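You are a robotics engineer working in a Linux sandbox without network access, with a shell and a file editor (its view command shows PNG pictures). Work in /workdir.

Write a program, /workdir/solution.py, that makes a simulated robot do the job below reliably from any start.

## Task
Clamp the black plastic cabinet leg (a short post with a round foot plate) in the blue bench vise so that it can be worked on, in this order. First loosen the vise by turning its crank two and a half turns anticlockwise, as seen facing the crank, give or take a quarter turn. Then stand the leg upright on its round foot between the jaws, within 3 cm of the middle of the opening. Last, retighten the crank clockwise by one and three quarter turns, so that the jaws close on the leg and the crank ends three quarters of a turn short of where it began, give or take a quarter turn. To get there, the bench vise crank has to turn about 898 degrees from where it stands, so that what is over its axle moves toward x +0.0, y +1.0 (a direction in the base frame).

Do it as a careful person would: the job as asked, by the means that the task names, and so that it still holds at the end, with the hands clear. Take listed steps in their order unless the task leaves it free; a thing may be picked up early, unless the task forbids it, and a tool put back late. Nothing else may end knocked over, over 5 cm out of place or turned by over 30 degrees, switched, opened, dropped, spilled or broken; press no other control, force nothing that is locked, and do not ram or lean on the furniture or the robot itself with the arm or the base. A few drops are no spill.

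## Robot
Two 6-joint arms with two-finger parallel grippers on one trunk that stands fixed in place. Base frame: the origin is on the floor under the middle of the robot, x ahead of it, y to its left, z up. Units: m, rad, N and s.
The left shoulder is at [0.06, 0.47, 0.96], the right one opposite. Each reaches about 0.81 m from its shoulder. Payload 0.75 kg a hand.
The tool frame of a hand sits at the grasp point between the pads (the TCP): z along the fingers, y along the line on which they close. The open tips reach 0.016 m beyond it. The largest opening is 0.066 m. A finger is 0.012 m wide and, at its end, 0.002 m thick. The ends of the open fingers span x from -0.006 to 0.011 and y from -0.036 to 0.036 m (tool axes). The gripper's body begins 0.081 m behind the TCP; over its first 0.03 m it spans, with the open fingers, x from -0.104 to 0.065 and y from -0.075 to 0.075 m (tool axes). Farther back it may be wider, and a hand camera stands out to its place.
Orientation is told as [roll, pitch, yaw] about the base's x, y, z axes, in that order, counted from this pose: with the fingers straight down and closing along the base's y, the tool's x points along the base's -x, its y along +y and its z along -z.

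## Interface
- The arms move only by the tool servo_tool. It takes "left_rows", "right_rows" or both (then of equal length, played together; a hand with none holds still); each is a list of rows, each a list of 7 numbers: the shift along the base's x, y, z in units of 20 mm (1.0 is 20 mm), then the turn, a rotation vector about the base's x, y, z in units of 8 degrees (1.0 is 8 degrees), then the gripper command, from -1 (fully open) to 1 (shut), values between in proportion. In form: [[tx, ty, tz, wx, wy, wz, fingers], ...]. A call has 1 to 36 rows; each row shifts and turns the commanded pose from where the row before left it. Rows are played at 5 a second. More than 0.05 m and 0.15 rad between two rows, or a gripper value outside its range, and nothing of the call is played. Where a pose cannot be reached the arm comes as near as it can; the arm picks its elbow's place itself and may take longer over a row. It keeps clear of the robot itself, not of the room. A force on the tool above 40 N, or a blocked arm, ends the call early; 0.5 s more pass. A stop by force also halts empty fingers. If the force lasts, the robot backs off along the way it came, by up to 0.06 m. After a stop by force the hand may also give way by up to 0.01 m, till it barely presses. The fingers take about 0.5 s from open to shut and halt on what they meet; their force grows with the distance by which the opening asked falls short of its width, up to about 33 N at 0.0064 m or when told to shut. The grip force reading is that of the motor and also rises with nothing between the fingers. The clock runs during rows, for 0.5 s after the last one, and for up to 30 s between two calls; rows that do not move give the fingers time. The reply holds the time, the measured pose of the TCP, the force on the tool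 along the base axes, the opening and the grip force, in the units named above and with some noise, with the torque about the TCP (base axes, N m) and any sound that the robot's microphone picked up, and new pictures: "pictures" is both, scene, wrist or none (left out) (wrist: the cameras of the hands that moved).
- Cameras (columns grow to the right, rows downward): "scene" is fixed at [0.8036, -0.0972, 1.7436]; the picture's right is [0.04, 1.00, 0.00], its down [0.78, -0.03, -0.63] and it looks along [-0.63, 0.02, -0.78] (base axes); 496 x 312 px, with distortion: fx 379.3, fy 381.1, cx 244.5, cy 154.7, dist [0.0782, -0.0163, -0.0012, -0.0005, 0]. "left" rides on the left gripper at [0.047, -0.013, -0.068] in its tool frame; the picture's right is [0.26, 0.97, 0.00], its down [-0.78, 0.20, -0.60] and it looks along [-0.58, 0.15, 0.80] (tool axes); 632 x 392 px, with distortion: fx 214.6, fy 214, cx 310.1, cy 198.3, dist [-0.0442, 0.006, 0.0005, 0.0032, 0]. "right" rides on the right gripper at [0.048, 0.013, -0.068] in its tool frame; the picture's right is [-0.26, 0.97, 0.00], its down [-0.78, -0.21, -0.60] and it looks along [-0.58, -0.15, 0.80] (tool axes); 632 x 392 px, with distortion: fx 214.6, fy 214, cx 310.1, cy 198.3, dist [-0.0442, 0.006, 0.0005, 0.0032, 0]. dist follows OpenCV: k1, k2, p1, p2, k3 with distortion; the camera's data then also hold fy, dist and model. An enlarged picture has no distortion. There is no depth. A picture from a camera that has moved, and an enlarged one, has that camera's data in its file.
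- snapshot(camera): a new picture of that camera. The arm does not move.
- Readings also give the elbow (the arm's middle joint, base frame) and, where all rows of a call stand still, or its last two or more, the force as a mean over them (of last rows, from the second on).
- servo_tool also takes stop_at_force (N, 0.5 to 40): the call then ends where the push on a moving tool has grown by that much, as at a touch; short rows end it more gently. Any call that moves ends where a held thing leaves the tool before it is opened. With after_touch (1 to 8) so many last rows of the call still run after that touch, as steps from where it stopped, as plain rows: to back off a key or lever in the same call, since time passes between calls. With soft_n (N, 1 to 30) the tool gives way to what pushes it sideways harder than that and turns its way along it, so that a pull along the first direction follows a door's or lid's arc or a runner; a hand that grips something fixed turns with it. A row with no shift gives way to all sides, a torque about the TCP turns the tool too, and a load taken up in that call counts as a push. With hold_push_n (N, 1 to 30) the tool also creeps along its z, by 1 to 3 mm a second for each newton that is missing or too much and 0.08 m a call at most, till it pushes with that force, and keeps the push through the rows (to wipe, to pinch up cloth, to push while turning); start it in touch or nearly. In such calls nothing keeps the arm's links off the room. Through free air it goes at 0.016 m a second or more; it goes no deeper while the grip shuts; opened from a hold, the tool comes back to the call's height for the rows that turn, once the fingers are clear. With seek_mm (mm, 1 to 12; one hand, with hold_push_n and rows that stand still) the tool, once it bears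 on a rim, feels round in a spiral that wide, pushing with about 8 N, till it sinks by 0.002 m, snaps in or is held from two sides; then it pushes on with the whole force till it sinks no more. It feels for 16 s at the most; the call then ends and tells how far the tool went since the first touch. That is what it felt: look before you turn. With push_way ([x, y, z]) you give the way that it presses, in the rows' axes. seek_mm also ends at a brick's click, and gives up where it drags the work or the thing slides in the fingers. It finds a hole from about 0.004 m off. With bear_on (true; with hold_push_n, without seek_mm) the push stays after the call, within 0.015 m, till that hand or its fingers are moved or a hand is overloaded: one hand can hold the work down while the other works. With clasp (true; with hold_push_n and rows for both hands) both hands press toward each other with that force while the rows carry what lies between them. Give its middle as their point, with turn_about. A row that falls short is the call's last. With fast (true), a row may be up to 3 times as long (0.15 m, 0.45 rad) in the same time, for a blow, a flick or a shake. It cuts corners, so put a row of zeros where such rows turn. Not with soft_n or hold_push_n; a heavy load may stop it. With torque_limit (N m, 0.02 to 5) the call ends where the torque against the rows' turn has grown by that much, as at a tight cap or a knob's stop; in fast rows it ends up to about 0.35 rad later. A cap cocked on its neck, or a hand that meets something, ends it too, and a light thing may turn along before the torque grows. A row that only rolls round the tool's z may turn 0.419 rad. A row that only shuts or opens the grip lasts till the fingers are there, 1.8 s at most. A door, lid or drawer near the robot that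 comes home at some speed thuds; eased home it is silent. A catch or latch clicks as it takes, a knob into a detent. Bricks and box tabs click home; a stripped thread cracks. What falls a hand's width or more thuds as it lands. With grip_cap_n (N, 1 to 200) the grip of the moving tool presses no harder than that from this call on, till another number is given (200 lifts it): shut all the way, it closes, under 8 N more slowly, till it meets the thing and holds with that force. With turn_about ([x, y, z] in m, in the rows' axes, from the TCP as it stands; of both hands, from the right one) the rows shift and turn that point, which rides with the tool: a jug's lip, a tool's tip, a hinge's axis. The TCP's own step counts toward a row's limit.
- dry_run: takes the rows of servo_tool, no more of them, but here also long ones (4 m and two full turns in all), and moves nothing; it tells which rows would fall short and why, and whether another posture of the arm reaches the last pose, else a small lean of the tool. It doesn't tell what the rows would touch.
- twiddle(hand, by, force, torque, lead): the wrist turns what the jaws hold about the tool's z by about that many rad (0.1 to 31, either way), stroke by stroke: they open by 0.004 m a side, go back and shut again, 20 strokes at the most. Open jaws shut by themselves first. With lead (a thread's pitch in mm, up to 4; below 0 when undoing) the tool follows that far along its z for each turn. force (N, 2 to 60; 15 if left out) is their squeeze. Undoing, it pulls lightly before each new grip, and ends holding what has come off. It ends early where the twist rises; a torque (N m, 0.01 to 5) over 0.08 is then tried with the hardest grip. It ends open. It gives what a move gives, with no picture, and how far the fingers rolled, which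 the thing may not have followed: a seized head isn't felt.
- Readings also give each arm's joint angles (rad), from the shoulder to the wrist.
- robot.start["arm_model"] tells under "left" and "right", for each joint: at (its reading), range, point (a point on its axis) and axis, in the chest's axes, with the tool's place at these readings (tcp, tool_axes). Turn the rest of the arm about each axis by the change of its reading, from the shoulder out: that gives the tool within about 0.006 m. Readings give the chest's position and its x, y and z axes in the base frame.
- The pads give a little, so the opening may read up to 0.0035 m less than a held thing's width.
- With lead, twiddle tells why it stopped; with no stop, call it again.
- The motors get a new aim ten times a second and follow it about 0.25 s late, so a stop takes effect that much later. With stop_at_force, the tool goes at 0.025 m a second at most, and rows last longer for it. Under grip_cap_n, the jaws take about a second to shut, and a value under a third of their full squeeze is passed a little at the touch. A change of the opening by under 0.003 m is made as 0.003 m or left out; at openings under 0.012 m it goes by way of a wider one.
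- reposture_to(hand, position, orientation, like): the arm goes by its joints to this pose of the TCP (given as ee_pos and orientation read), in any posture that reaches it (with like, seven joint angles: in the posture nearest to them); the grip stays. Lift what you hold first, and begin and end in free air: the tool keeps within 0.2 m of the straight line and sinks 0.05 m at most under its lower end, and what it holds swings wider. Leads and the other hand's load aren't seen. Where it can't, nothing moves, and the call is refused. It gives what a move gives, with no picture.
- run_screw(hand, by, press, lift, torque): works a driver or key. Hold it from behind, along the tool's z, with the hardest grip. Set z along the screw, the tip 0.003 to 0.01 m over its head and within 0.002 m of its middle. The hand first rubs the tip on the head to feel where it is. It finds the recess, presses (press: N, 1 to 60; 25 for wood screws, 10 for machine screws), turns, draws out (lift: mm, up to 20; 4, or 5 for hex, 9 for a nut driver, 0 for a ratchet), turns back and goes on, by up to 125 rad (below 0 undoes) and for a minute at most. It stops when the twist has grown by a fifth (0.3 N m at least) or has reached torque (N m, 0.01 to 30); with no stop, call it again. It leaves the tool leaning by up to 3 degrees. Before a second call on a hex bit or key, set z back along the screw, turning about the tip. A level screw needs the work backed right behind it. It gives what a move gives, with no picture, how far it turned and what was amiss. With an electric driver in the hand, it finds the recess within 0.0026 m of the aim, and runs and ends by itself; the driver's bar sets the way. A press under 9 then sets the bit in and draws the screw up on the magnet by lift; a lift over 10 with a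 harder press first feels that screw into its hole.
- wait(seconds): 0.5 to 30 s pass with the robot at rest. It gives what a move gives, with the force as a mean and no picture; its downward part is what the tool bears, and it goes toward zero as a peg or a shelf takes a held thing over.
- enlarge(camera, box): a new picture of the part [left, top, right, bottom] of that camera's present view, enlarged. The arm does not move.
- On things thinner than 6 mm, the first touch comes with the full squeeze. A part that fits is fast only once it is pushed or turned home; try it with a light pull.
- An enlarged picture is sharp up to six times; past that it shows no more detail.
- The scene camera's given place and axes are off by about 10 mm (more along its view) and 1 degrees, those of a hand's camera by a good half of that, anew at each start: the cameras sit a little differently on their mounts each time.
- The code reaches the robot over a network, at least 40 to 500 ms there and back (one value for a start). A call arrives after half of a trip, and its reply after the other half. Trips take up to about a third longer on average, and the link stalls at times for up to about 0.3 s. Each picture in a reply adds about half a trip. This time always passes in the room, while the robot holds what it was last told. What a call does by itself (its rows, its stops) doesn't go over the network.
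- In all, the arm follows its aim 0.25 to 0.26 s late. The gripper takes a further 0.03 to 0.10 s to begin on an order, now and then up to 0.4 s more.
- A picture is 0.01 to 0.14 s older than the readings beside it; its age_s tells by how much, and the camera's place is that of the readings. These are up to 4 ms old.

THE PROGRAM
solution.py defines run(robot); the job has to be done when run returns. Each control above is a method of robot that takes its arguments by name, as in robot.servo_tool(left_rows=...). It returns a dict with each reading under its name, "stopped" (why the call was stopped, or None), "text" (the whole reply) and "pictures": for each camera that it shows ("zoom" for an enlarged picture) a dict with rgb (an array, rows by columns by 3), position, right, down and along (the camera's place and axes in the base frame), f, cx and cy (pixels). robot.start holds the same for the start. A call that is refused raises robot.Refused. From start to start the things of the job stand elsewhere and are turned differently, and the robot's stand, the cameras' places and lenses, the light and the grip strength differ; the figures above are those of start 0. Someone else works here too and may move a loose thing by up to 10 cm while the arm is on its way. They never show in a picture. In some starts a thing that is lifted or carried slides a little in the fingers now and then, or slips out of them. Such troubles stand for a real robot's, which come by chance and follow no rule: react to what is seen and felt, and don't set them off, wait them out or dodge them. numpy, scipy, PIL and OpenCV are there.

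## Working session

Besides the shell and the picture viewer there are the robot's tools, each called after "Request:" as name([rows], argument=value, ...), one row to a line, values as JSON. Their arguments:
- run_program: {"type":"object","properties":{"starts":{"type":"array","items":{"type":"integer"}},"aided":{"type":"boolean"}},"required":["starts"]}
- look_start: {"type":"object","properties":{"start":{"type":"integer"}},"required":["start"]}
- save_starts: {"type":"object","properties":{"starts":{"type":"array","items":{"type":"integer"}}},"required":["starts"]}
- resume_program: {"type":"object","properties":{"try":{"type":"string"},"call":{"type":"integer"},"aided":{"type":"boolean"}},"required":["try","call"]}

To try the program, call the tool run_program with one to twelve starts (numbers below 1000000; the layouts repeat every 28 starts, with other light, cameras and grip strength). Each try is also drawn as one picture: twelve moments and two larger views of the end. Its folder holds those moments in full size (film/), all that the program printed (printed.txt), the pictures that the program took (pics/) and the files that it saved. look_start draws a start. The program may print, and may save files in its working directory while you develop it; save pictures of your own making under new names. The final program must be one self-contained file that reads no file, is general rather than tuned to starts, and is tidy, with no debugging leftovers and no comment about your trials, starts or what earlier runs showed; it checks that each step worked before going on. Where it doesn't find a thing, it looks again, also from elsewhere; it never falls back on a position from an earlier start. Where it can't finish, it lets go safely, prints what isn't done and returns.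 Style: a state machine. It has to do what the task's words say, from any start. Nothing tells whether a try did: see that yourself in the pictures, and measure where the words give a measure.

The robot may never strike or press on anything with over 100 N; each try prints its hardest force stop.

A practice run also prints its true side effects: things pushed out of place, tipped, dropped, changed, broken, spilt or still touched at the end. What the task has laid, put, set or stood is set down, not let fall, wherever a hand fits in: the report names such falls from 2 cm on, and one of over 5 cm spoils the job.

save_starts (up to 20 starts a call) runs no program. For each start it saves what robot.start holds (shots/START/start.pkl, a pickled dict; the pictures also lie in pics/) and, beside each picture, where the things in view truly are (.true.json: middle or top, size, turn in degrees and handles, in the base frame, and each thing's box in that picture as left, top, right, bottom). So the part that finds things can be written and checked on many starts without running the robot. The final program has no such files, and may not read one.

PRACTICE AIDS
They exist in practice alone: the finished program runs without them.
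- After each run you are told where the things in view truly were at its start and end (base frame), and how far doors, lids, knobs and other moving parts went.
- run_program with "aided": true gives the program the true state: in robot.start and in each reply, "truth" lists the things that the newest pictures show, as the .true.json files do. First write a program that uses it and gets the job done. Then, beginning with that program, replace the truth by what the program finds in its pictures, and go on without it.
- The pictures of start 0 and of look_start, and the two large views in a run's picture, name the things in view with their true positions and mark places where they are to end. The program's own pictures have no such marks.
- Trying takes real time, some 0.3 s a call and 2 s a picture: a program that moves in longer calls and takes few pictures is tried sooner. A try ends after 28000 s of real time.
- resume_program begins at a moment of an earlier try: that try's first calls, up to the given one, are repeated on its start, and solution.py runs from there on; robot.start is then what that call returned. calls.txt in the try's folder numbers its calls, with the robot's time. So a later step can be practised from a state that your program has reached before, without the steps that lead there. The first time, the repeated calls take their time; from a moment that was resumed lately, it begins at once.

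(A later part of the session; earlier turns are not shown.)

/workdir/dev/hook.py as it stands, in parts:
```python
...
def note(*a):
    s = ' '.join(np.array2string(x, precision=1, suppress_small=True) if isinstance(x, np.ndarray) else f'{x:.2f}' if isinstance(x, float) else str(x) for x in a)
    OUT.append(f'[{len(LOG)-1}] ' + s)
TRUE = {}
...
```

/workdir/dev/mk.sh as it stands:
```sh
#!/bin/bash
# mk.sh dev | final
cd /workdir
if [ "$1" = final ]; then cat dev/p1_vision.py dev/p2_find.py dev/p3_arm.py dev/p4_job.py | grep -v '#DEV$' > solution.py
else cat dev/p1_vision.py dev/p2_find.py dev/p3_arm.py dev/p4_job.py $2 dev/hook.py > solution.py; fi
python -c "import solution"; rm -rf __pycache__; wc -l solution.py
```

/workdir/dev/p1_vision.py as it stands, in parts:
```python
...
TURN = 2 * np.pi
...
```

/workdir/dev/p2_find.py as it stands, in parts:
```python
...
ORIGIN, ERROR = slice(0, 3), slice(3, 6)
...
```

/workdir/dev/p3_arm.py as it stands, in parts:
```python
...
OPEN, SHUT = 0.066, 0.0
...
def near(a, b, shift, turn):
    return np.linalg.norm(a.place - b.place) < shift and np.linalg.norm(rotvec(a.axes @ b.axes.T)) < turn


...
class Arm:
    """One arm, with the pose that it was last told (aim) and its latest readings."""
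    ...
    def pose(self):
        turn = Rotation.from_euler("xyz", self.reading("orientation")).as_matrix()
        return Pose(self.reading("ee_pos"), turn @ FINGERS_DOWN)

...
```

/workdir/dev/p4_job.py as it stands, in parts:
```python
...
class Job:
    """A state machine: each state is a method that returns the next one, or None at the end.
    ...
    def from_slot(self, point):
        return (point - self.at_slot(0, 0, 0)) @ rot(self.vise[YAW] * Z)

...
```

```bash
cd /workdir; cat dev/p1_vision.py; cat dev/hook.py; cat dev/x4.py
```

```text
"""Loosen a bench vise, stand a cabinet leg between its jaws and retighten it.

The vise, the leg and the fingers are known shapes. Their outlines are fitted to the
pictures, which tells where the fingertips truly are relative to the work.
Units are metres and radians unless a name says otherwise.
"""
import contextlib
import itertools
from collections import Counter, namedtuple

import cv2
import numpy as np
from scipy.spatial import ConvexHull
from scipy.spatial.transform import Rotation

DEG = np.pi / 180
TURN = 2 * np.pi
X, Y, Z = np.eye(3)

# The vise's frame lies on the bench under the middle of the fixed jaw's face, with x along
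# the screw, away from the crank. Crank angles count from straight up, anticlockwise as seen
# facing the crank.
BENCH_Z = 0.88
SLIDE_TOP = 0.060
JAW_TOP = 0.110
AXLE_HEIGHT = 0.050
CRANK_RADIUS = 0.080
CRANK_FACE = -0.180          # the crank arm's outer face, from the moving jaw's face
HANDLE_RADIUS = 0.0118
SCREW_LEAD = 0.006

LEG_HEIGHT = 0.095
FOOT_RADIUS = 0.0245
LYING_LEAN = 94 * DEG        # the foot is wider than the head


# ------------------------------------------------------------------------------- geometry

def rot(vector):
    return Rotation.from_rotvec(vector).as_matrix()


def rotvec(matrix):
    return Rotation.from_matrix(matrix).as_rotvec()


def unit(vector):
    return vector / np.linalg.norm(vector)


def wrap(angle):
    return (angle + np.pi) % TURN - np.pi


def grid(*axes):
    return np.array(list(itertools.product(*axes)), float)


def span(half, step):
    return np.arange(-half, half + step / 2, step)


# --------------------------------------------------------------------------------- shapes
# A shape is a list of convex parts. The kind of a part says how its edge looks.

Part = namedtuple("Part", "kind points")


def block(x0, x1, half_width, z0, z1, rounding=0.0):
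    """A box, symmetric in y, with rounded edges; the sizes are in millimetres."""
    r = rounding
    corners = grid((x0 + r, x1 - r), (r - half_width, half_width - r), (z0 + r, z1 - r))
    if r:
        fan = np.array([unit(d) for d in grid(*[range(4)] * 3) if d.sum() == 3])
        corners = (corners[:, None] + r * grid(*[(-1, 1)] * 3)[:, None] * fan).reshape(-1, 3)
    return corners / 1000


def turned(profile, axis=2, sides=20):
    """A solid of revolution from (place along the axis, radius) pairs in millimetres."""
    a = np.arange(sides) * TURN / sides
    rings = [np.c_[r * np.cos(a), r * np.sin(a), np.full(sides, h)] for h, r in profile]
    return np.roll(np.vstack(rings), axis + 1, axis=1) / 1000


def moved(shape, rotation=np.eye(3), shift=np.zeros(3)):
    return [Part(kind, points @ rotation.T + shift) for kind, points in shape]


VISE_BODY = [
    Part("blue", block(-129.4, 70.6, 79.7, 0, 19.8, 5.8)),
    Part("blue", block(-119.2, 10, 34.6, 0, 60.3, 3.8)),
    Part("blue", block(1, 50.4, 64.6, 60, 110, 9.4)),
    Part("blue", block(5, 51, 41.6, 0, 80, 12.4)),
    Part("steel", block(0, 7.3, 65.3, 88.4, 110.4)),
    Part("steel", block(16, 49.3, 39.5, 100, 110.6)),
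] + [Part("steel", turned([(12, 7), (24.7, 7)], sides=8) + [x, y, 0])
     for x in (-0.1044, 0.0455) for y in (-0.06, 0.06)]
VISE_JAW = [
    Part("blue", block(-35, -1, 64.5, 60, 110, 9)),
    Part("blue", block(-70, -10, 29.4, 45, 89.6, 16.3)),
    Part("steel", block(-7.3, 0, 65.3, 88.4, 110.4)),
]
CRANK = [
    Part("plain", turned([(-160, 9.5), (-40, 9.5)], axis=0)),
    Part("steel", turned([(-181.8, 13.9), (-157.5, 13.9)], axis=0)),
    Part("steel", block(-179.8, -171, 8.7, -19.5, 89.5)),
    Part("dark", turned([(-249.8, 11.8), (-179.8, 11.8)], axis=0) + CRANK_RADIUS * Z),
]
LEG = [
    Part("dark", turned([(0, 25.9), (7.8, 25.9), (16, 14)])),
    Part("dark", turned([(5, 11.8), (80, 11.8)])),
    Part("dark", turned([(74, 19.9), (95, 19.9)])),
]
FINGER = [
    Part("dark", np.array([[8.5, -0.5, 15], [8.5, 1.3, 15], [-1.1, -0.7, 14.7], [-1.1, 1.1, 14.7],
                           [18.5, -0.4, -34.5], [18.5, 22.2, -34.5],
                           [-25, 5.9, -52.1], [-25, 28.5, -52.1]]) / 1000),
    Part("dark", turned([(2.4, 9.8), (24.7, 9.8)], axis=1) + [0.0174, 0, -0.0494]),
    Part("plain", block(-20, 19, 12, -64, -50) + 0.014 * Y),
]


def vise_shape(gap, angle):
    crank = moved(CRANK, rot(-angle * X), AXLE_HEIGHT * Z)
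    return VISE_BODY + moved(VISE_JAW + crank, shift=-gap * X)


def finger_shape(opening):
    """Both fingers in the tool frame."""
    finger = moved(FINGER, shift=opening / 2 * Y)
    return finger + moved(finger, np.diag([1, -1, 1]))


# ------------------------------------------------------------------------------- pictures

class View:
    """An undistorted picture, with the pose of its camera in the base frame."""

    def __init__(self, picture):
        self.focal = np.array([picture["f"], picture.get("fy", picture["f"])])
        self.centre = np.array([picture["cx"], picture["cy"]])
        rgb = np.ascontiguousarray(picture["rgb"])
        if picture.get("dist") is not None:
            matrix = np.eye(3)
            matrix[:2] = np.c_[np.diag(self.focal), self.centre]
            rgb = cv2.undistort(rgb, matrix, np.array(picture["dist"], float))
        self.colour = cv2.GaussianBlur(rgb.astype(np.float32), (0, 0), 0.6)
        self.free = np.zeros(rgb.shape[:2], np.float32)
        self.free[4:-4, 4:-4] = 1
        axes = np.stack([picture["right"], picture["down"], picture["along"]], 1)
        self.axes = rot(rotvec(axes))
        self.place = np.array(picture["position"], float)
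        self.pivot = self.place

    def project(self, points):
        return points[..., :2] / np.maximum(points[..., 2:], 0.002) * self.focal + self.centre

    def rays(self, pixels):
        return np.c_[(pixels - self.centre) / self.focal, np.ones(len(pixels))]

    def relative(self, shape, origin, error=np.zeros(3)):
        """A shape at origin in camera axes, if the camera is truly turned by error."""
        turn = rot(error)
        axes, place = turn @ self.axes, self.pivot + turn @ (self.place - self.pivot)
        return moved(shape, axes.T, axes.T @ (origin - place))

    def cover(self, shape, margin):
        """Leave out the pixels that a shape, given in camera axes, hides."""
        mask = np.zeros(self.free.shape, np.uint8)
        for _, points in shape:
            cv2.fillConvexPoly(mask, cv2.convexHull(self.project(points).astype(np.int32)), 1)
        self.free[cv2.dilate(mask, np.ones((2 * margin + 1,) * 2, np.uint8)) > 0] = 0


def sample(image, pixels):
    if not pixels.size:
        return np.zeros(pixels.shape[:-1] + image.shape[2:])
    pixels = np.clip(pixels, -10, 5000).astype(np.float32)
    return cv2.remap(image, pixels[..., 0], pixels[..., 1], cv2.INTER_LINEAR)


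def bluer(inside, outside):
    """From -1 to 1: how much bluer one colour is than another. Grey is bluer than wood."""
    a, b = ((c[..., 2] - c[..., 0]) / (c[..., 2] + c[..., 0] + 20) for c in (inside, outside))
    return np.clip((a - b) / 0.17, -1, 1)


def darker(inside, outside):
    a, b = inside.sum(-1), outside.sum(-1)
    return np.clip((b - a) / (a + b + 60) / 0.22, -1, 1)


def first_hit(solids, rays):
    """For each ray from the camera, the number of the first solid that it meets, or -1."""
    nearest, index = np.full(len(rays), np.inf), np.full(len(rays), -1)
    for i, planes in enumerate(solids):
        slope = rays @ planes[:, :3].T + 1e-12
        depth = -planes[:, 3] / slope
        enter = np.where(slope < 0, depth, -np.inf).max(1)
        leave = np.where(slope > 0, depth, np.inf).min(1)
        hit = (enter < leave) & (enter > 0) & (enter < nearest)
        nearest[hit], index[hit] = enter[hit], i
    return index


class Outline:
    """Points along those edges of a shape that show against something of another kind."""

    def __init__(self, view, shape, step=4.0, clearance=2.0):
        rows, first = [np.zeros((0, 8))], 0
        for i, (kind, points) in enumerate(shape):
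            if kind != "plain" and points[:, 2].min() > 0.004:
                pixels = view.project(points)
                a = ConvexHull(pixels).vertices
                b = np.roll(a, -1)
                edge = pixels[b] - pixels[a]
                length = np.linalg.norm(edge, axis=1)
                ends = np.r_[0, np.cumsum(length)]
                along = np.arange(step / 2, ends[-1], step)
                k = np.searchsorted(ends, along) - 1
                t = (along - ends[k]) / length[k]
                near, far = t * points[a[k], 2], (1 - t) * points[b[k], 2]
                rows.append(np.c_[np.full(len(k), i), first + a[k], first + b[k], near / (near + far),
                                  pixels[a[k]] + t[:, None] * edge[k],
                                  edge[k, ::-1] * [1, -1] / length[k, None]])
            first += len(points)
        rows = np.vstack(rows)
        size = np.array(view.free.shape[::-1])
        rows = rows[(abs(rows[:, 4:6] - size / 2) < size).all(1)]
        solids = [ConvexHull(points).equations for _, points in shape]
        inner = first_hit(solids, view.rays(rows[:, 4:6] - 0.3 * rows[:, 6:]))
        outer = first_hit(solids, view.rays(rows[:, 4:6] + clearance * rows[:, 6:]))
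        kinds = np.array([kind for kind, _ in shape] + ["none"])
        keep = (inner == rows[:, 0]) & (kinds[inner] != kinds[outer]) & (kinds[outer] != "plain")
        rows = rows[keep]
        self.part, self.a, self.b = rows[:, :3].astype(int).T
        self.t, self.pixels, self.normals = rows[:, 3:4], rows[:, 4:6], rows[:, 6:]
        self.inner, self.outer = kinds[inner[keep]], kinds[outer[keep]]

    def points(self, shape):
        corners = np.vstack([points for _, points in shape])
        return corners[self.a] * (1 - self.t) + corners[self.b] * self.t

    def slopes(self, build, state, which):
        """How the points move with each of the named numbers of the state."""
        points = self.points(build(state))
        return points, np.array([(self.points(build(state + 1e-5 * d)) - points) / 1e-5
                                 for d in np.eye(len(state))[which]])

    def contrast(self, inside, outside):
        """From -1 to 1: how well the colours on both sides suit each edge (the last axis)."""
        blue, dark = bluer(inside, outside), darker(inside, outside)
        unlike = abs(outside - inside).sum(-1) / ((outside + inside).sum(-1) + 60) / 0.3
        score = np.where(self.inner == "blue", blue, np.minimum(unlike, 1))
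        score = np.where(self.outer == "blue", -blue, score)
        dark = np.where(self.outer == "blue", np.maximum(dark, -blue), dark)
        return np.where(self.inner == "dark", dark, score)


def sweep(view, build, state, which, shifts, blur=2.0, step=6.0):
    """Try many shifts of some numbers of the state; return the best state and its score."""
    outline = Outline(view, build(state), step, 2 * blur)
    if len(outline.t) < 8:
        return state, 0.0
    points, slopes = outline.slopes(build, state, which)
    pixels = view.project(points + np.tensordot(shifts, slopes, 1))
    colour = cv2.GaussianBlur(view.colour, (0, 0), blur)
    side = 1.3 * blur * outline.normals
    free = sample(view.free, pixels - side) * sample(view.free, pixels + side)
    score = outline.contrast(sample(colour, pixels - side), sample(colour, pixels + side))
    scores = (score * free).sum(1) / np.maximum(free.sum(1), 0.6 * len(points))
    best = state.copy()
    best[which] += shifts[scores.argmax()]
    return best, scores.max()


def nearest_edges(view, outline, reach):
    """Along each normal: the distance to the most fitting edge, and a weight for it."""
    s = span(reach + 2, 0.5)
    pixels = outline.pixels + s[:, None, None] * outline.normals
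    colour, free = sample(view.colour, pixels), sample(view.free, pixels) > 0.99
    slope = np.linalg.norm(colour[5:-3] - colour[3:-5], axis=2)
    suits = outline.contrast(colour[:-8], colour[8:]).clip(0, 1) * (free[:-8] & free[8:])
    s = s[4:-4]
    score = np.sqrt(slope) * suits * np.exp(-0.5 * (s[:, None] / reach) ** 2)
    j, n = score[1:-1].argmax(0) + 1, np.arange(len(outline.t))
    for _ in range(3):
        j = j + (slope[j + 1, n] > slope[j, n]) - (slope[j - 1, n] > slope[j, n])
        j = j.clip(1, len(s) - 2)
    before, peak, after = slope[j - 1, n], slope[j, n], slope[j + 1, n]
    fine = (0.5 * (before - after) / np.minimum(before - 2 * peak + after, -1e-6)).clip(-1, 1)
    return s[j] + 0.5 * fine, suits[j, n] * (peak / 10).clip(0, 1), free[len(free) // 2]


class Fit(namedtuple("Fit", "state sigma part hits")):
    """A fitted state, its uncertainty, and which outline points lie on an edge."""

    def support(self, parts=None, least=25):
        hits = self.hits if parts is None else self.hits[np.isin(self.part, parts)]
        return hits.sum() / max(len(hits), least)


def refine(view, build, state, prior, sigma, reaches=(8, 6, 4, 3, 2)):
    """Pull the outline of build(state) onto the picture's edges. Sigma 0 holds a number."""
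    state, sigma = np.array(state, float), np.array(sigma, float)
    which = np.flatnonzero(sigma)
    stiffness, left = np.diag(sigma[which] ** -2.0), sigma.copy()
    for reach in reaches:
        outline = Outline(view, build(state))
        if len(outline.t) < 8:
            return Fit(state, sigma, np.zeros(0, int), np.zeros(0, bool))
        distance, weight, free = nearest_edges(view, outline, reach)
        points, slopes = outline.slopes(build, state, which)
        flow = (view.project(points + 1e-5 * slopes) - view.project(points)) / 1e-5
        jacobian = (flow * outline.normals).sum(-1).T
        change = np.zeros(len(which))
        for _ in range(6):
            miss = distance - jacobian @ change
            w = 0.3 * weight / (1 + (miss / (0.35 * reach)) ** 2) ** 2
            normal = jacobian.T @ (jacobian * w[:, None]) + stiffness
            pull = jacobian.T @ (w * distance) + stiffness @ (prior - state)[which]
            change = np.linalg.solve(normal, pull)
        state[which] += change
        left[which] = np.sqrt(np.diag(np.linalg.inv(normal)))
    hits = (abs(miss) < 1.2) & (weight > 0.25)
    return Fit(state, left, outline.part[free], hits[free])


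# ---- DEV ONLY
import pickle as _pk
LOG = []
OUT = []
def tr(rep, name):
    for t in rep.get('truth', []):
        if t['name'] == name: return t
def note(*a):
    s = ' '.join(np.array2string(x, precision=1, suppress_small=True) if isinstance(x, np.ndarray) else f'{x:.2f}' if isinstance(x, float) else str(x) for x in a)
    OUT.append(f'[{len(LOG)-1}] ' + s)
TRUE = {}
def dev_vise(f):
    O = TRUE.get('O', 0)
    note(' vise', (f.state[:3] - O) * 1000, f.state[3:6] / DEG, 'yaw', float(f.state[6] / DEG), 'gap', float(f.state[GAP] * 1000), 'ang', round(f.state[ANGLE] / DEG), 'sup', float(f.support()), len(f.hits))
def last_truth(name):
    for r in LOG[::-1]:
        if 'truth' in r: return tr(r, name)
def dev_leg(what, f):
    l = last_truth('cabinet leg')
    if f is None: return note(' leg', what, None, l and (l['centre'], l['tilt']))
    c = f.state[:3] + leg_axes(f.state)[:, 2] * 0.0475
    note(' leg', what, (c - (l['centre'] if l else 0)) * 1000, 'e', f.state[3:6] / DEG, 'lean', f.state[6:8] / DEG, 'sup', float(f.support(LEG_PARTS)), int(np.isin(f.part, LEG_PARTS).sum()), l and (l['centre'], l['tilt']))
def dev_foot(job):
    l = last_truth('cabinet leg')
    return l and f"true {((np.array(l['centre']) - TRUE['O'] - [-0.029, 0, 0.1075]) * 1000).round(1)} tilt {l['tilt']} yaw {l['yaw']%45} w {job.arm.opening*1000:.1f} F {job.arm.reading('wrist_force').round()}"
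def dev_crank(job, what):
    arm = job.arm; c = tr(arm.reply, 'bench vise crank')
    note('  ', what, 'est', round(job.vise[ANGLE] / DEG), 'true', c and round(3378 - c['now'] - 138), 'h-p', c and ((np.array(c['handles'][0]) - arm.pose.place) * 1000).round(), 'lag', ((arm.pose.place - arm.aim.place) * 1000).round(),
         'F', arm.reading('wrist_force').round(), 'w', arm.opening * 1000)
class Spy:
    def __init__(s, r):
        s._r = r; s.start = r.start; s.Refused = r.Refused; LOG.append(dict(r.start, call='start'))
        t = tr(r.start, 'bench vise jaw')
        TRUE['O'] = np.array(t['centre']) + [0.0735, 0, -0.073] if t else np.zeros(3)
    def __getattr__(s, n):
        f = getattr(s._r, n)
        def g(**k):
            r = f(**k); LOG.append(dict(r, call=n, args=k))
            if n == 'servo_tool' and (r['stopped'] or 'out of reach' in r['text']):
                note('!!', [l for l in r['text'].split('\n') if 'out of reach' in l or 'stopped' in l])
            return r
        return g
_run = run
def run(robot):
    import traceback
    try:
        _run(Spy(robot))
    except Exception:
        OUT.append(traceback.format_exc()); print(traceback.format_exc()[-600:])
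    finally:
        open('out.txt', 'w').write('\n'.join(OUT) + '\n'); _pk.dump(LOG, open('log.pkl', 'wb'))

def _exp(self):
    rng=np.random.default_rng(int(self.robot.start['pictures']['scene']['rgb'].sum()))
    self.calibrate(); self.find_vise(); self.vise[ANGLE]=-138*DEG; self.find_leg()
    arm=self.arm
    grasp,_=self.plan_pick(); arm.asked=grasp.grip.opening
    arm.travel(backed(self.grasp_pose(grasp), 0.11)); self.approach_leg(grasp,(0.045,0,0)); self.take_leg(grasp)
    for _ in range(60):
        a=rng.uniform(0,TURN); d=np.array([np.cos(a),np.sin(a),0])
        p=Pose(np.r_[self.at_vise(rng.uniform(-0.06,0.02),rng.uniform(-0.26,-0.17),0)[:2],0.885+0.081]+0.04*d, rot(38*DEG*np.cross(Z,d))@arm.aim.axes)
        if self.hand_is_clear([p],grasp.grip) and arm.reaches(raised(p,0.02),p): break
    arm.move(raised(p,0.02)); arm.move(p,0.005); arm.grip(OPEN); arm.move(at_least(backed(arm.aim,0.02),1.05)); self.hold=None; self.last_spot=p.place
    note('MARK laid', a/DEG)
    state=self.find_leg
    while state:
        self.visits[state]+=1; note('STATE',state.__name__)
        if self.visits[state]>8: raise GiveUp('many')
        if state==self.pick_leg and self.plan_pick()[0]:
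            note('MARK ok'); print('ok'); return
        state=state()
Job.run=_exp
```

```bash
cd /workdir; bash dev/mk.sh dev
```

```text
1435 solution.py
```

Request:
run_program(starts=[1126,1137,1144,1147,1121,1131,1139,1142], aided=true)

```text
start 1126: the program ran to its end; ended at 580 s after 361 calls; force stops 0; side effects: none; picture: runs/027_start1126/film.png
truly, at the start (base frame, m): bench vise crank middle [0.213, 0.222, 0.899], turned to 3378.0 degrees (shut 0.0, open 4200.0); cabinet leg middle [0.372, 0.054, 0.927], turned -15.0 degrees; staple gun lever middle [0.392, -0.325, 1.006], turned to -0.0 degrees (shut 0.0, open 19.0); bench vise jaw middle [0.356, 0.25, 0.953], slid to 0.0563 (shut 0.0, open 0.07); staple gun middle [0.39, -0.34, 0.932], turned -98.0 degrees; brad nailer trigger middle [0.52, -0.678, 0.91], slid to -0.0 (shut 0.0, open 0.008); hinge borer feed lever middle [0.548, 0.605, 1.224], turned to -0.0 degrees (shut 0.0, open 60.0); brad nailer middle [0.549, -0.692, 0.91], turned -90.0 degrees; stud finder switch middle [0.613, -0.365, 0.916], slid to 0.0 (shut 0.0, open 0.014); brad box middle [0.64, -0.54, 0.894], turned -100.0 degrees; stud finder middle [0.64, -0.37, 0.896], turned -100.0 degrees
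truly, at the end (base frame, m): bench vise crank middle [0.209, 0.291, 0.92], turned to 3136.0 degrees (shut 0.0, open 4200.0); cabinet leg middle [0.406, 0.252, 0.988], turned -67.0 degrees; bench vise throat top [0.38, 0.25, 0.94], turned -90.0 degrees; bench vise jaw middle [0.352, 0.25, 0.953], slid to 0.0523 (shut 0.0, open 0.07); staple gun lever middle [0.392, -0.325, 1.006], turned to -0.0 degrees (shut 0.0, open 19.0); staple gun middle [0.39, -0.34, 0.932], turned -98.0 degrees; brad nailer trigger middle [0.52, -0.678, 0.91], slid to -0.0 (shut 0.0, open 0.008); brad nailer middle [0.549, -0.692, 0.91], turned -90.0 degrees; stud finder switch middle [0.613, -0.365, 0.916], slid to 0.0 (shut 0.0, open 0.014); brad box middle [0.64, -0.54, 0.894], turned -100.0 degrees; stud finder middle [0.64, -0.37, 0.896], turned -100.0 degrees
truly, parts that move: bench vise crank turns from 0 (shut) to 4200 (open) degrees: 3378 at the start, 2476.5 to 3378.1 on the way, 3136 at the end; staple gun lever turns from 0 (shut) to 19 (open) degrees: -0 at the start, -0 to -0 on the way, -0 at the end; bench vise jaw slides from 0 (shut) to 70 (open) mm: 56.3 at the start, 41.3 to 56.3 on the way, 52.3 at the end; brad nailer trigger slides from 0 (shut) to 8 (open) mm: -0 at the start, -0 to -0 on the way, -0 at the end; hinge borer feed lever turns from 0 (shut) to 60 (open) degrees: -0 at the start, -0 to -0 on the way, -0 at the end; stud finder switch slides from 0 (shut) to 14 (open) mm: 0 at the start, 0 to 0 on the way, 0 at the end; laser measure switch slides from 0 (shut) to 14 (open) mm: 0 at the start, 0 to 0 on the way, 0 at the end; laser measure measure key slides from 0 (shut) to 3 (open) mm: -0 at the start, -0 to -0 on the way, -0 at the end
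Done: the leg is clamped upright in the vise.

start 1137: the program ran to its end; ended at 645 s after 354 calls; force stops 0; side effects: none; picture: runs/027_start1137/film.png
truly, at the start (base frame, m): bench vise crank middle [0.363, 0.172, 0.899], turned to 3378.0 degrees (shut 0.0, open 4200.0); cabinet leg middle [0.525, -0.064, 0.927], turned 86.0 degrees; bench vise throat top [0.53, 0.2, 0.94], turned -90.0 degrees; staple gun lever middle [0.542, -0.375, 1.006], turned to -0.0 degrees (shut 0.0, open 19.0); bench vise jaw middle [0.506, 0.2, 0.953], slid to 0.0563 (shut 0.0, open 0.07); staple gun middle [0.54, -0.39, 0.932], turned -98.0 degrees
truly, at the end (base frame, m): bench vise crank middle [0.359, 0.241, 0.92], turned to 3136.8 degrees (shut 0.0, open 4200.0); cabinet leg middle [0.556, 0.202, 0.988], turned 67.0 degrees; bench vise throat top [0.53, 0.2, 0.94], turned -90.0 degrees; staple gun lever middle [0.542, -0.375, 1.006], turned to -0.0 degrees (shut 0.0, open 19.0); bench vise jaw middle [0.502, 0.2, 0.953], slid to 0.0523 (shut 0.0, open 0.07); staple gun middle [0.54, -0.39, 0.932], turned -98.0 degrees
truly, parts that move: bench vise crank turns from 0 (shut) to 4200 (open) degrees: 3378 at the start, 2477.8 to 3379.1 on the way, 3136.8 at the end; staple gun lever turns from 0 (shut) to 19 (open) degrees: -0 at the start, -0 to -0 on the way, -0 at the end; bench vise jaw slides from 0 (shut) to 70 (open) mm: 56.3 at the start, 41.3 to 56.3 on the way, 52.3 at the end; hinge borer quill slides from 0 (shut) to 60 (open) mm: -0 at the start, -0 to -0 on the way, -0 at the end; hinge borer bit turns from 0 (shut) to 360 (open) degrees: 0 at the start, 0 to 0 on the way, 0 at the end; laser measure switch slides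 from 0 (shut) to 14 (open) mm: 0 at the start, 0 to 0 on the way, 0 at the end; laser measure measure key slides from 0 (shut) to 3 (open) mm: -0 at the start, -0 to -0 on the way, -0 at the end; line laser switch slides from 0 (shut) to 14 (open) mm: -0 at the start, -0 to -0 on the way, -0 at the end
Done: the leg is clamped upright in the vise.

start 1144: the program ran to its end; ended at 591 s after 357 calls; force stops 0; side effects: none; picture: runs/027_start1144/film.png
truly, at the start (base frame, m): bench vise crank middle [0.313, 0.222, 0.899], turned to 3378.0 degrees (shut 0.0, open 4200.0); cabinet leg middle [0.484, 0.133, 0.927], turned -19.0 degrees; bench vise throat top [0.48, 0.25, 0.94], turned -90.0 degrees; bench vise jaw middle [0.456, 0.25, 0.953], slid to 0.0563 (shut 0.0, open 0.07); staple gun lever middle [0.492, -0.325, 1.006], turned to -0.0 degrees (shut 0.0, open 19.0); staple gun middle [0.49, -0.34, 0.932], turned -98.0 degrees
truly, at the end (base frame, m): bench vise crank middle [0.309, 0.291, 0.921], turned to 3138.0 degrees (shut 0.0, open 4200.0); cabinet leg middle [0.506, 0.253, 0.988], turned -67.0 degrees; bench vise throat top [0.48, 0.25, 0.94], turned -90.0 degrees; bench vise jaw middle [0.452, 0.25, 0.953], slid to 0.0523 (shut 0.0, open 0.07); staple gun lever middle [0.492, -0.325, 1.006], turned to -0.0 degrees (shut 0.0, open 19.0); staple gun middle [0.49, -0.34, 0.932], turned -98.0 degrees
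truly, parts that move: bench vise crank turns from 0 (shut) to 4200 (open) degrees: 3378 at the start, 2480.5 to 3378.1 on the way, 3138 at the end; bench vise jaw slides from 0 (shut) to 70 (open) mm: 56.3 at the start, 41.3 to 56.3 on the way, 52.3 at the end; staple gun lever turns from 0 (shut) to 19 (open) degrees: -0 at the start, -0 to -0 on the way, -0 at the end; laser measure switch slides from 0 (shut) to 14 (open) mm: 0 at the start, 0 to 0 on the way, 0 at the end; laser measure measure key slides from 0 (shut) to 3 (open) mm: -0 at the start, -0 to -0 on the way, -0 at the end; line laser switch slides from 0 (shut) to 14 (open) mm: -0 at the start, -0 to -0 on the way, -0 at the end; hinge borer feed lever turns from 0 (shut) to 60 (open) degrees: -0 at the start, -0 to -0 on the way, -0 at the end; hinge borer switch slides from 0 (shut) to 14 (open) mm: -0 at the start, -0 to -0 on the way, -0 at the end
Done: the leg is clamped upright in the vise.

start 1147: the program ran to its end; ended at 705 s after 342 calls; force stops 0; side effects: none; picture: runs/027_start1147/film.png
truly, at the start (base frame, m): bench vise crank middle [0.313, 0.222, 0.899], turned to 3378.0 degrees (shut 0.0, open 4200.0); cabinet leg middle [0.48, 0.139, 0.927], turned -5.0 degrees; bench vise throat top [0.48, 0.25, 0.94], turned -90.0 degrees; bench vise jaw middle [0.456, 0.25, 0.953], slid to 0.0563 (shut 0.0, open 0.07); staple gun lever middle [0.492, -0.325, 1.006], turned to -0.0 degrees (shut 0.0, open 19.0); staple gun middle [0.49, -0.34, 0.932], turned -98.0 degrees
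truly, at the end (base frame, m): bench vise crank middle [0.309, 0.29, 0.919], turned to 3135.3 degrees (shut 0.0, open 4200.0); cabinet leg middle [0.506, 0.253, 0.988], turned -23.0 degrees; bench vise jaw middle [0.452, 0.25, 0.953], slid to 0.0523 (shut 0.0, open 0.07); staple gun lever middle [0.492, -0.325, 1.006], turned to -0.0 degrees (shut 0.0, open 19.0); staple gun middle [0.49, -0.34, 0.932], turned -98.0 degrees
truly, parts that move: bench vise crank turns from 0 (shut) to 4200 (open) degrees: 3378 at the start, 2474.7 to 3379.3 on the way, 3135.3 at the end; bench vise jaw slides from 0 (shut) to 70 (open) mm: 56.3 at the start, 41.2 to 56.3 on the way, 52.3 at the end; staple gun lever turns from 0 (shut) to 19 (open) degrees: -0 at the start, -0 to -0 on the way, -0 at the end; laser measure switch slides from 0 (shut) to 14 (open) mm: 0 at the start, 0 to 0 on the way, 0 at the end; laser measure measure key slides from 0 (shut) to 3 (open) mm: -0 at the start, -0 to -0 on the way, -0 at the end; line laser switch slides from 0 (shut) to 14 (open) mm: -0 at the start, -0 to -0 on the way, -0 at the end; hinge borer feed lever turns from 0 (shut) to 60 (open) degrees: -0 at the start, -0 to -0 on the way, -0 at the end
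Done: the leg is clamped upright in the vise.

start 1121: the program ran to its end; ended at 620 s after 379 calls; force stops 2, the hardest at 40 N; side effects: none; picture: runs/027_start1121/film.png
truly, at the start (base frame, m): bench vise crank middle [0.263, 0.222, 0.899], turned to 3378.0 degrees (shut 0.0, open 4200.0); cabinet leg middle [0.451, 0.033, 0.927], turned 105.0 degrees; bench vise throat top [0.43, 0.25, 0.94], turned -90.0 degrees; bench vise jaw middle [0.406, 0.25, 0.953], slid to 0.0563 (shut 0.0, open 0.07); staple gun lever middle [0.442, -0.325, 1.006], turned to -0.0 degrees (shut 0.0, open 19.0); staple gun middle [0.44, -0.34, 0.932], turned -98.0 degrees; brad nailer trigger middle [0.57, -0.678, 0.91], slid to -0.0 (shut 0.0, open 0.008); brad nailer middle [0.599, -0.692, 0.91], turned -90.0 degrees; stud finder switch middle [0.663, -0.365, 0.916], slid to 0.0 (shut 0.0, open 0.014)
truly, at the end (base frame, m): bench vise crank middle [0.259, 0.29, 0.919], turned to 3134.4 degrees (shut 0.0, open 4200.0); cabinet leg middle [0.456, 0.252, 0.988], turned 67.0 degrees; bench vise throat top [0.43, 0.25, 0.94], turned -90.0 degrees; bench vise jaw middle [0.402, 0.25, 0.953], slid to 0.0522 (shut 0.0, open 0.07); staple gun lever middle [0.442, -0.325, 1.006], turned to -0.0 degrees (shut 0.0, open 19.0); staple gun middle [0.44, -0.34, 0.932], turned -98.0 degrees; brad nailer trigger middle [0.57, -0.678, 0.91], slid to -0.0 (shut 0.0, open 0.008); brad nailer middle [0.599, -0.692, 0.91], turned -90.0 degrees; stud finder switch middle [0.663, -0.365, 0.916], slid to 0.0 (shut 0.0, open 0.014)
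truly, parts that move: bench vise crank turns from 0 (shut) to 4200 (open) degrees: 3378 at the start, 2477 to 3378.2 on the way, 3134.4 at the end; bench vise jaw slides from 0 (shut) to 70 (open) mm: 56.3 at the start, 41.3 to 56.3 on the way, 52.2 at the end; staple gun lever turns from 0 (shut) to 19 (open) degrees: -0 at the start, -0 to -0 on the way, -0 at the end; brad nailer trigger slides from 0 (shut) to 8 (open) mm: -0 at the start, -0 to -0 on the way, -0 at the end; stud finder switch slides from 0 (shut) to 14 (open) mm: 0 at the start, 0 to 0 on the way, 0 at the end; laser measure switch slides from 0 (shut) to 14 (open) mm: 0 at the start, 0 to 0 on the way, 0 at the end; laser measure measure key slides from 0 (shut) to 3 (open) mm: -0 at the start, -0 to -0 on the way, -0 at the end; line laser switch slides from 0 (shut) to 14 (open) mm: -0 at the start, -0 to -0 on the way, -0 at the end
Done: the leg is clamped upright in the vise.

start 1131: the program ran to its end; ended at 662 s after 362 calls; force stops 0; side effects: none; picture: runs/027_start1131/film.png
truly, at the start (base frame, m): bench vise crank middle [0.363, 0.222, 0.899], turned to 3378.0 degrees (shut 0.0, open 4200.0); cabinet leg middle [0.567, 0.031, 0.927], turned -82.0 degrees; bench vise throat top [0.53, 0.25, 0.94], turned -90.0 degrees; bench vise jaw middle [0.506, 0.25, 0.953], slid to 0.0563 (shut 0.0, open 0.07); staple gun lever middle [0.542, -0.325, 1.006], turned to -0.0 degrees (shut 0.0, open 19.0); staple gun middle [0.54, -0.34, 0.932], turned -98.0 degrees
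truly, at the end (base frame, m): bench vise crank middle [0.359, 0.291, 0.923], turned to 3140.3 degrees (shut 0.0, open 4200.0); cabinet leg middle [0.556, 0.255, 0.988], turned -113.0 degrees; bench vise throat top [0.53, 0.25, 0.94], turned -90.0 degrees; bench vise jaw middle [0.502, 0.25, 0.953], slid to 0.0523 (shut 0.0, open 0.07); staple gun lever middle [0.542, -0.325, 1.006], turned to -0.0 degrees (shut 0.0, open 19.0); staple gun middle [0.54, -0.34, 0.932], turned -98.0 degrees
truly, parts that move: bench vise crank turns from 0 (shut) to 4200 (open) degrees: 3378 at the start, 2480.7 to 3378.4 on the way, 3140.3 at the end; bench vise jaw slides from 0 (shut) to 70 (open) mm: 56.3 at the start, 41.3 to 56.3 on the way, 52.3 at the end; staple gun lever turns from 0 (shut) to 19 (open) degrees: -0 at the start, -0 to -0 on the way, -0 at the end; laser measure switch slides from 0 (shut) to 14 (open) mm: 0 at the start, 0 to 0 on the way, 0 at the end; laser measure measure key slides from 0 (shut) to 3 (open) mm: -0 at the start, -0 to -0 on the way, -0 at the end; line laser switch slides from 0 (shut) to 14 (open) mm: -0 at the start, -0 to -0 on the way, -0 at the end; stud finder switch slides from 0 (shut) to 14 (open) mm: 0 at the start, 0 to 0 on the way, 0 at the end; hinge borer switch slides from 0 (shut) to 14 (open) mm: -0 at the start, -0 to -0 on the way, -0 at the end
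Done: the leg is clamped upright in the vise.

start 1139: the program ran to its end; ended at 647 s after 366 calls; force stops 0; side effects: none; picture: runs/027_start1139/film.png
truly, at the start (base frame, m): bench vise crank middle [0.313, 0.172, 0.899], turned to 3378.0 degrees (shut 0.0, open 4200.0); cabinet leg middle [0.485, 0.067, 0.927], turned 76.0 degrees; bench vise throat top [0.48, 0.2, 0.94], turned -90.0 degrees; staple gun lever middle [0.492, -0.375, 1.006], turned to -0.0 degrees (shut 0.0, open 19.0); bench vise jaw middle [0.456, 0.2, 0.953], slid to 0.0563 (shut 0.0, open 0.07); staple gun middle [0.49, -0.39, 0.932], turned -98.0 degrees; hinge borer feed lever middle [0.648, 0.555, 1.224], turned to -0.0 degrees (shut 0.0, open 60.0); hinge borer switch middle [0.664, 0.65, 1.143], slid to -0.0 (shut 0.0, open 0.014); hinge borer quill middle [0.73, 0.63, 1.105], slid to -0.0 (shut 0.0, open 0.06); hinge borer bit middle [0.73, 0.63, 1.012], turned to 0.0 degrees (shut 0.0, open 360.0)
truly, at the end (base frame, m): bench vise crank middle [0.309, 0.241, 0.92], turned to 3136.3 degrees (shut 0.0, open 4200.0); cabinet leg middle [0.506, 0.203, 0.988], turned 23.0 degrees; bench vise throat top [0.48, 0.2, 0.94], turned -90.0 degrees; staple gun lever middle [0.492, -0.375, 1.006], turned to -0.0 degrees (shut 0.0, open 19.0); bench vise jaw middle [0.452, 0.2, 0.953], slid to 0.0523 (shut 0.0, open 0.07); staple gun middle [0.49, -0.39, 0.932], turned -98.0 degrees; hinge borer feed lever middle [0.648, 0.555, 1.224], turned to -0.0 degrees (shut 0.0, open 60.0); hinge borer switch middle [0.664, 0.65, 1.143], slid to -0.0 (shut 0.0, open 0.014); hinge borer quill middle [0.73, 0.63, 1.105], slid to -0.0 (shut 0.0, open 0.06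); hinge borer bit middle [0.73, 0.63, 1.012], turned to 0.0 degrees (shut 0.0, open 360.0)
truly, parts that move: bench vise crank turns from 0 (shut) to 4200 (open) degrees: 3378 at the start, 2474.1 to 3378.8 on the way, 3136.3 at the end; staple gun lever turns from 0 (shut) to 19 (open) degrees: -0 at the start, -0 to -0 on the way, -0 at the end; bench vise jaw slides from 0 (shut) to 70 (open) mm: 56.3 at the start, 41.2 to 56.3 on the way, 52.3 at the end; hinge borer feed lever turns from 0 (shut) to 60 (open) degrees: -0 at the start, -0 to -0 on the way, -0 at the end; hinge borer switch slides from 0 (shut) to 14 (open) mm: -0 at the start, -0 to -0 on the way, -0 at the end; hinge borer quill slides from 0 (shut) to 60 (open) mm: -0 at the start, -0 to -0 on the way, -0 at the end; hinge borer bit turns from 0 (shut) to 360 (open) degrees: 0 at the start, 0 to 0 on the way, 0 at the end; laser measure switch slides from 0 (shut) to 14 (open) mm: 0 at the start, 0 to 0 on the way, 0 at the end
Done: the leg is clamped upright in the vise.

start 1142: the program ran to its end; ended at 620 s after 370 calls; force stops 0; side effects: none; picture: runs/027_start1142/film.png
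truly, at the start (base frame, m): bench vise crank middle [0.313, 0.172, 0.899], turned to 3378.0 degrees (shut 0.0, open 4200.0); cabinet leg middle [0.507, -0.033, 0.927], turned -160.0 degrees; bench vise throat top [0.48, 0.2, 0.94], turned -90.0 degrees; staple gun lever middle [0.492, -0.375, 1.006], turned to -0.0 degrees (shut 0.0, open 19.0); staple gun middle [0.49, -0.39, 0.932], turned -98.0 degrees; bench vise jaw middle [0.456, 0.2, 0.953], slid to 0.0563 (shut 0.0, open 0.07); hinge borer feed lever middle [0.648, 0.555, 1.224], turned to -0.0 degrees (shut 0.0, open 60.0); hinge borer switch middle [0.664, 0.65, 1.143], slid to -0.0 (shut 0.0, open 0.014)
truly, at the end (base frame, m): bench vise crank middle [0.309, 0.241, 0.922], turned to 3138.7 degrees (shut 0.0, open 4200.0); cabinet leg middle [0.506, 0.198, 0.988], turned 157.0 degrees; bench vise throat top [0.48, 0.2, 0.94], turned -90.0 degrees; staple gun lever middle [0.492, -0.375, 1.006], turned to -0.0 degrees (shut 0.0, open 19.0); staple gun middle [0.49, -0.39, 0.932], turned -98.0 degrees; bench vise jaw middle [0.452, 0.2, 0.953], slid to 0.0523 (shut 0.0, open 0.07)
truly, parts that move: bench vise crank turns from 0 (shut) to 4200 (open) degrees: 3378 at the start, 2480.3 to 3378.6 on the way, 3138.7 at the end; staple gun lever turns from 0 (shut) to 19 (open) degrees: -0 at the start, -0 to -0 on the way, -0 at the end; bench vise jaw slides from 0 (shut) to 70 (open) mm: 56.3 at the start, 41.3 to 56.3 on the way, 52.3 at the end; hinge borer feed lever turns from 0 (shut) to 60 (open) degrees: -0 at the start, -0 to -0 on the way, -0 at the end; hinge borer switch slides from 0 (shut) to 14 (open) mm: -0 at the start, -0 to -0 on the way, -0 at the end; laser measure switch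 slides from 0 (shut) to 14 (open) mm: 0 at the start, 0 to 0 on the way, 0 at the end; laser measure measure key slides from 0 (shut) to 3 (open) mm: -0 at the start, -0 to -0 on the way, -0 at the end; line laser switch slides from 0 (shut) to 14 (open) mm: -0 at the start, -0 to -0 on the way, -0 at the end
Done: the leg is clamped upright in the vise.
```

```bash
cd /workdir; grep -n -B6 -A8 '!!' runs/027_start1121/out.txt | cut -c1-220 | head -90; for r in runs/027*; do echo $r $(grep -c STATE $r/out.txt) $(grep STATE $r/out.txt | awk '{print $3}' | tr '\n' ' '); done
```

```text
185-[292]    grip est 487 true 487 h-p [ 1. -1.  6.] lag [2. 0. 6.] F [ 2.  3. -0.] w 20.50
186-[293]    side est 463 true 458 h-p [ 2. -1.  7.] lag [1. 2. 0.] F [  6. -10. -17.] w 20.40
187-[294]    side est 450 true 442 h-p [ 3. -1.  7.] lag [ 0. -2.  0.] F [  8. -21. -19.] w 20.50
188-[296]  vise [-4.9 -6.9 -0.8] [-1.  -0.9  0. ] yaw -1.52 gap 52.41 ang 443 sup 0.81 151
189-[296]    look est 443 true 442 h-p [ 2. -0.  7.] lag [ 1. -3.  1.] F [1. 0. 3.] w 46.40
190-[298]    grip est 443 true 442 h-p [ 2. -0.  6.] lag [ 0. -1.  3.] F [ 3. -5. -1.] w 20.50
191:[299] !! ['stopped in row 8 (left hand): the force on the tool passed its limit at 40 N (the readings are from after the stop); the commanded pose is now the measured one']
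192-[301] STATE read_crank
193-[304] anchor [-0.6  0.  -4.8]
194-[306]  vise [-2.1 -8.7 -1.2] [ 0.4 -0.4  0.5] yaw -1.52 gap 51.91 ang 435 sup 0.81 134
195-[306] crank 60 0.57 0.24
196-[306]  vise [-1.6 -9.2 -1.5] [ 0.4 -0.4  0.4] yaw -1.52 gap 51.55 ang 419 sup 0.78 242
197-[306] STATE tighten
198-[307] crank way 35.00
199-[309]  vise [-4.2 -7.8 -1.5] [-0.3 -0.7  0.2] yaw -1.52 gap 51.74 ang 418 sup 0.78 251
--
230-[360]  vise [-5.3 -5.3 -0.6] [-0.3 -1.2  0.1] yaw -1.52 gap 47.13 ang 131 sup 0.71 163
231-[360]    look est 131 true 130 h-p [ 3. -6.  4.] lag [-1. -5. -2.] F [ 2. -0.  1.] w 45.80
232-[363]    snug est 131 true 112 h-p [ 5. -2. 11.] lag [-2.  1. -5.] F [  8. -12. -13.] w 18.90
233-[364]    snug est 131 true 106 h-p [ 5. -1. 12.] lag [-3.  1. -7.] F [  4. -10. -17.] w 18.90
234-[365]    snug est 131 true 101 h-p [ 5. -1. 10.] lag [-3.  0. -7.] F [  8. -14. -19.] w 19.50
235-[366]    snug est 131 true 96 h-p [ 6. -0.  9.] lag [-3. -1. -7.] F [  6. -18. -22.] w 19.90
236:[367] !! ['stopped in row 2 (left hand): the force on the tool passed its limit at 40 N (the readings are from after the stop); the commanded pose is now the measured one']
237-[369] STATE read_crank
238-[372] anchor [ 0.  -1.1 -4.5]
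239-[374]  vise [-1.8 -8.5 -0.4] [ 0.4 -0.5  0.5] yaw -1.52 gap 46.63 ang 116 sup 0.75 138
240-[374] crank 108 0.52 0.13
241-[374]  vise [-1.6 -8.  -0.5] [ 0.4 -0.5  0.6] yaw -1.52 gap 46.52 ang 107 sup 0.73 235
242-[374] STATE check_leg
243-[377]  vise [-0.1 -3.2  0.5] [0.4 0.9 0. ] yaw -1.52 gap 46.82 ang 107 sup 0.67 327
244-[377]  leg check [ 0.1 -2.7 -0.2] e [0.4 0.9 0. ] lean [-0.1  0.3] sup 0.73 67 ([0.456, 0.252, 0.988], 0)
runs/027_start1121 15 calibrate find_vise read_crank loosen read_crank find_leg pick_leg place_leg check_leg read_crank tighten read_crank tighten read_crank check_leg
runs/027_start1126 13 calibrate find_vise read_crank loosen read_crank find_leg pick_leg place_leg check_leg read_crank tighten read_crank check_leg
runs/027_start1131 13 calibrate find_vise read_crank loosen read_crank find_leg pick_leg place_leg check_leg read_crank tighten read_crank check_leg
runs/027_start1137 13 calibrate find_vise read_crank loosen read_crank find_leg pick_leg place_leg check_leg read_crank tighten read_crank check_leg
runs/027_start1139 13 calibrate find_vise read_crank loosen read_crank find_leg pick_leg place_leg check_leg read_crank tighten read_crank check_leg
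runs/027_start1142 13 calibrate find_vise read_crank loosen read_crank find_leg pick_leg place_leg check_leg read_crank tighten read_crank check_leg
runs/027_start1144 13 calibrate find_vise read_crank loosen read_crank find_leg pick_leg place_leg check_leg read_crank tighten read_crank check_leg
runs/027_start1147 13 calibrate find_vise read_crank loosen read_crank find_leg pick_leg place_leg check_leg read_crank tighten read_crank check_leg
```

View /workdir/runs/027_start1121/film.png

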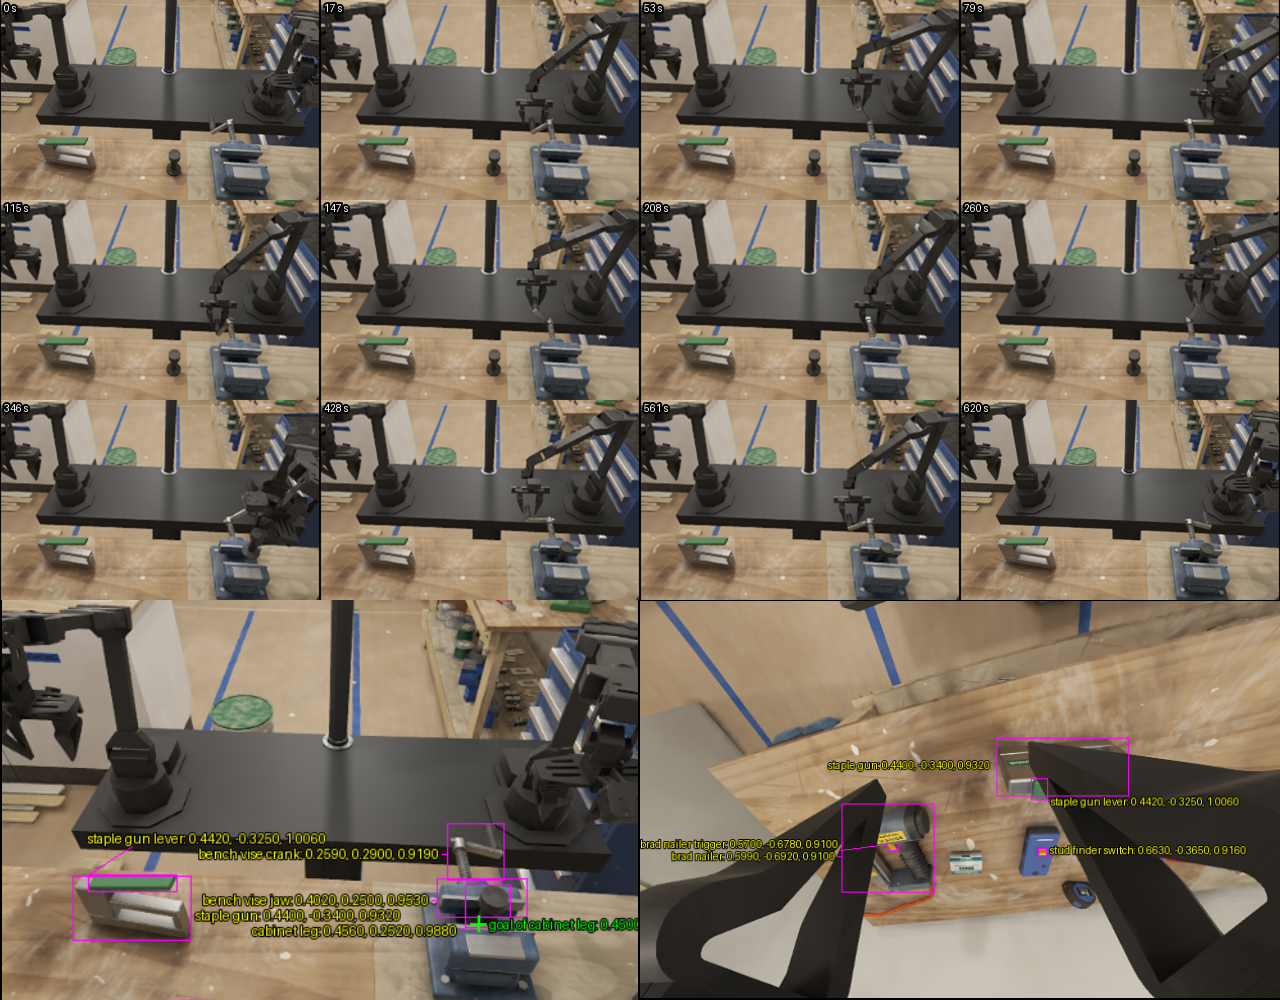

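```bash
cd /workdir; cat > dev/x5.py <<'E'

# dev experiment: let the leg go once at a random moment of the carry; and a stale sighting
_follow = Arm.follow; _take = Job.take_leg; _find = Job.find_leg; _init = Job.__init__
INJ = {}
def _i(self, robot):
    _init(self, robot)
    INJ['rng'] = np.random.default_rng(int(robot.start['pictures']['scene']['rgb'].sum()))
    INJ['rows'] = None; INJ['done'] = False; INJ['stale'] = False
Job.__init__ = _i
def _t(self, grasp):
    if not INJ['done']: INJ['rows'] = int(INJ['rng'].choice([3, 6, 9, 12, 15, 18, 22, 26, 30, 36])); INJ['done'] = True; note('MARK drop after', INJ['rows'])
    _take(self, grasp)
Job.take_leg = _t
def _f(self, path, **o):
    moving = len(path) > 1 and not near(path[0], path[-1], 1e-4, 1e-3)
    if INJ.get('rows') is not None and moving and self.asked == SHUT:
        n = INJ['rows']
        if n < len(path):
            INJ['rows'] = None
            if n: _follow(self, path[:n])
            self.asked = 0.05; _follow(self, [self.aim] * 3); self.asked = SHUT
            note('MARK dropped', self.pose.place * 1000 - TRUE['O'] * 1000)
            return _follow(self, path[n:], **o)
        INJ['rows'] -= len(path)
    return _follow(self, path, **o)
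Arm.follow = _f
def find_leg(self):
    r = _find(self)
    if not INJ['stale'] and self.leg is not None:
        INJ['stale'] = True
        for _ in range(30):
            a = INJ['rng'].uniform(0, TURN); d = INJ['rng'].uniform(0.02, 0.1) * np.array([np.cos(a), np.sin(a), 0])
            if self.from_slot(self.leg[ORIGIN] + d)[1] < -0.115: break
        self.leg[ORIGIN] += d; note('MARK stale', d * 1000)
    return r
Job.find_leg = find_leg
E
bash dev/mk.sh dev dev/x5.py
```

```text
1471 solution.py
```

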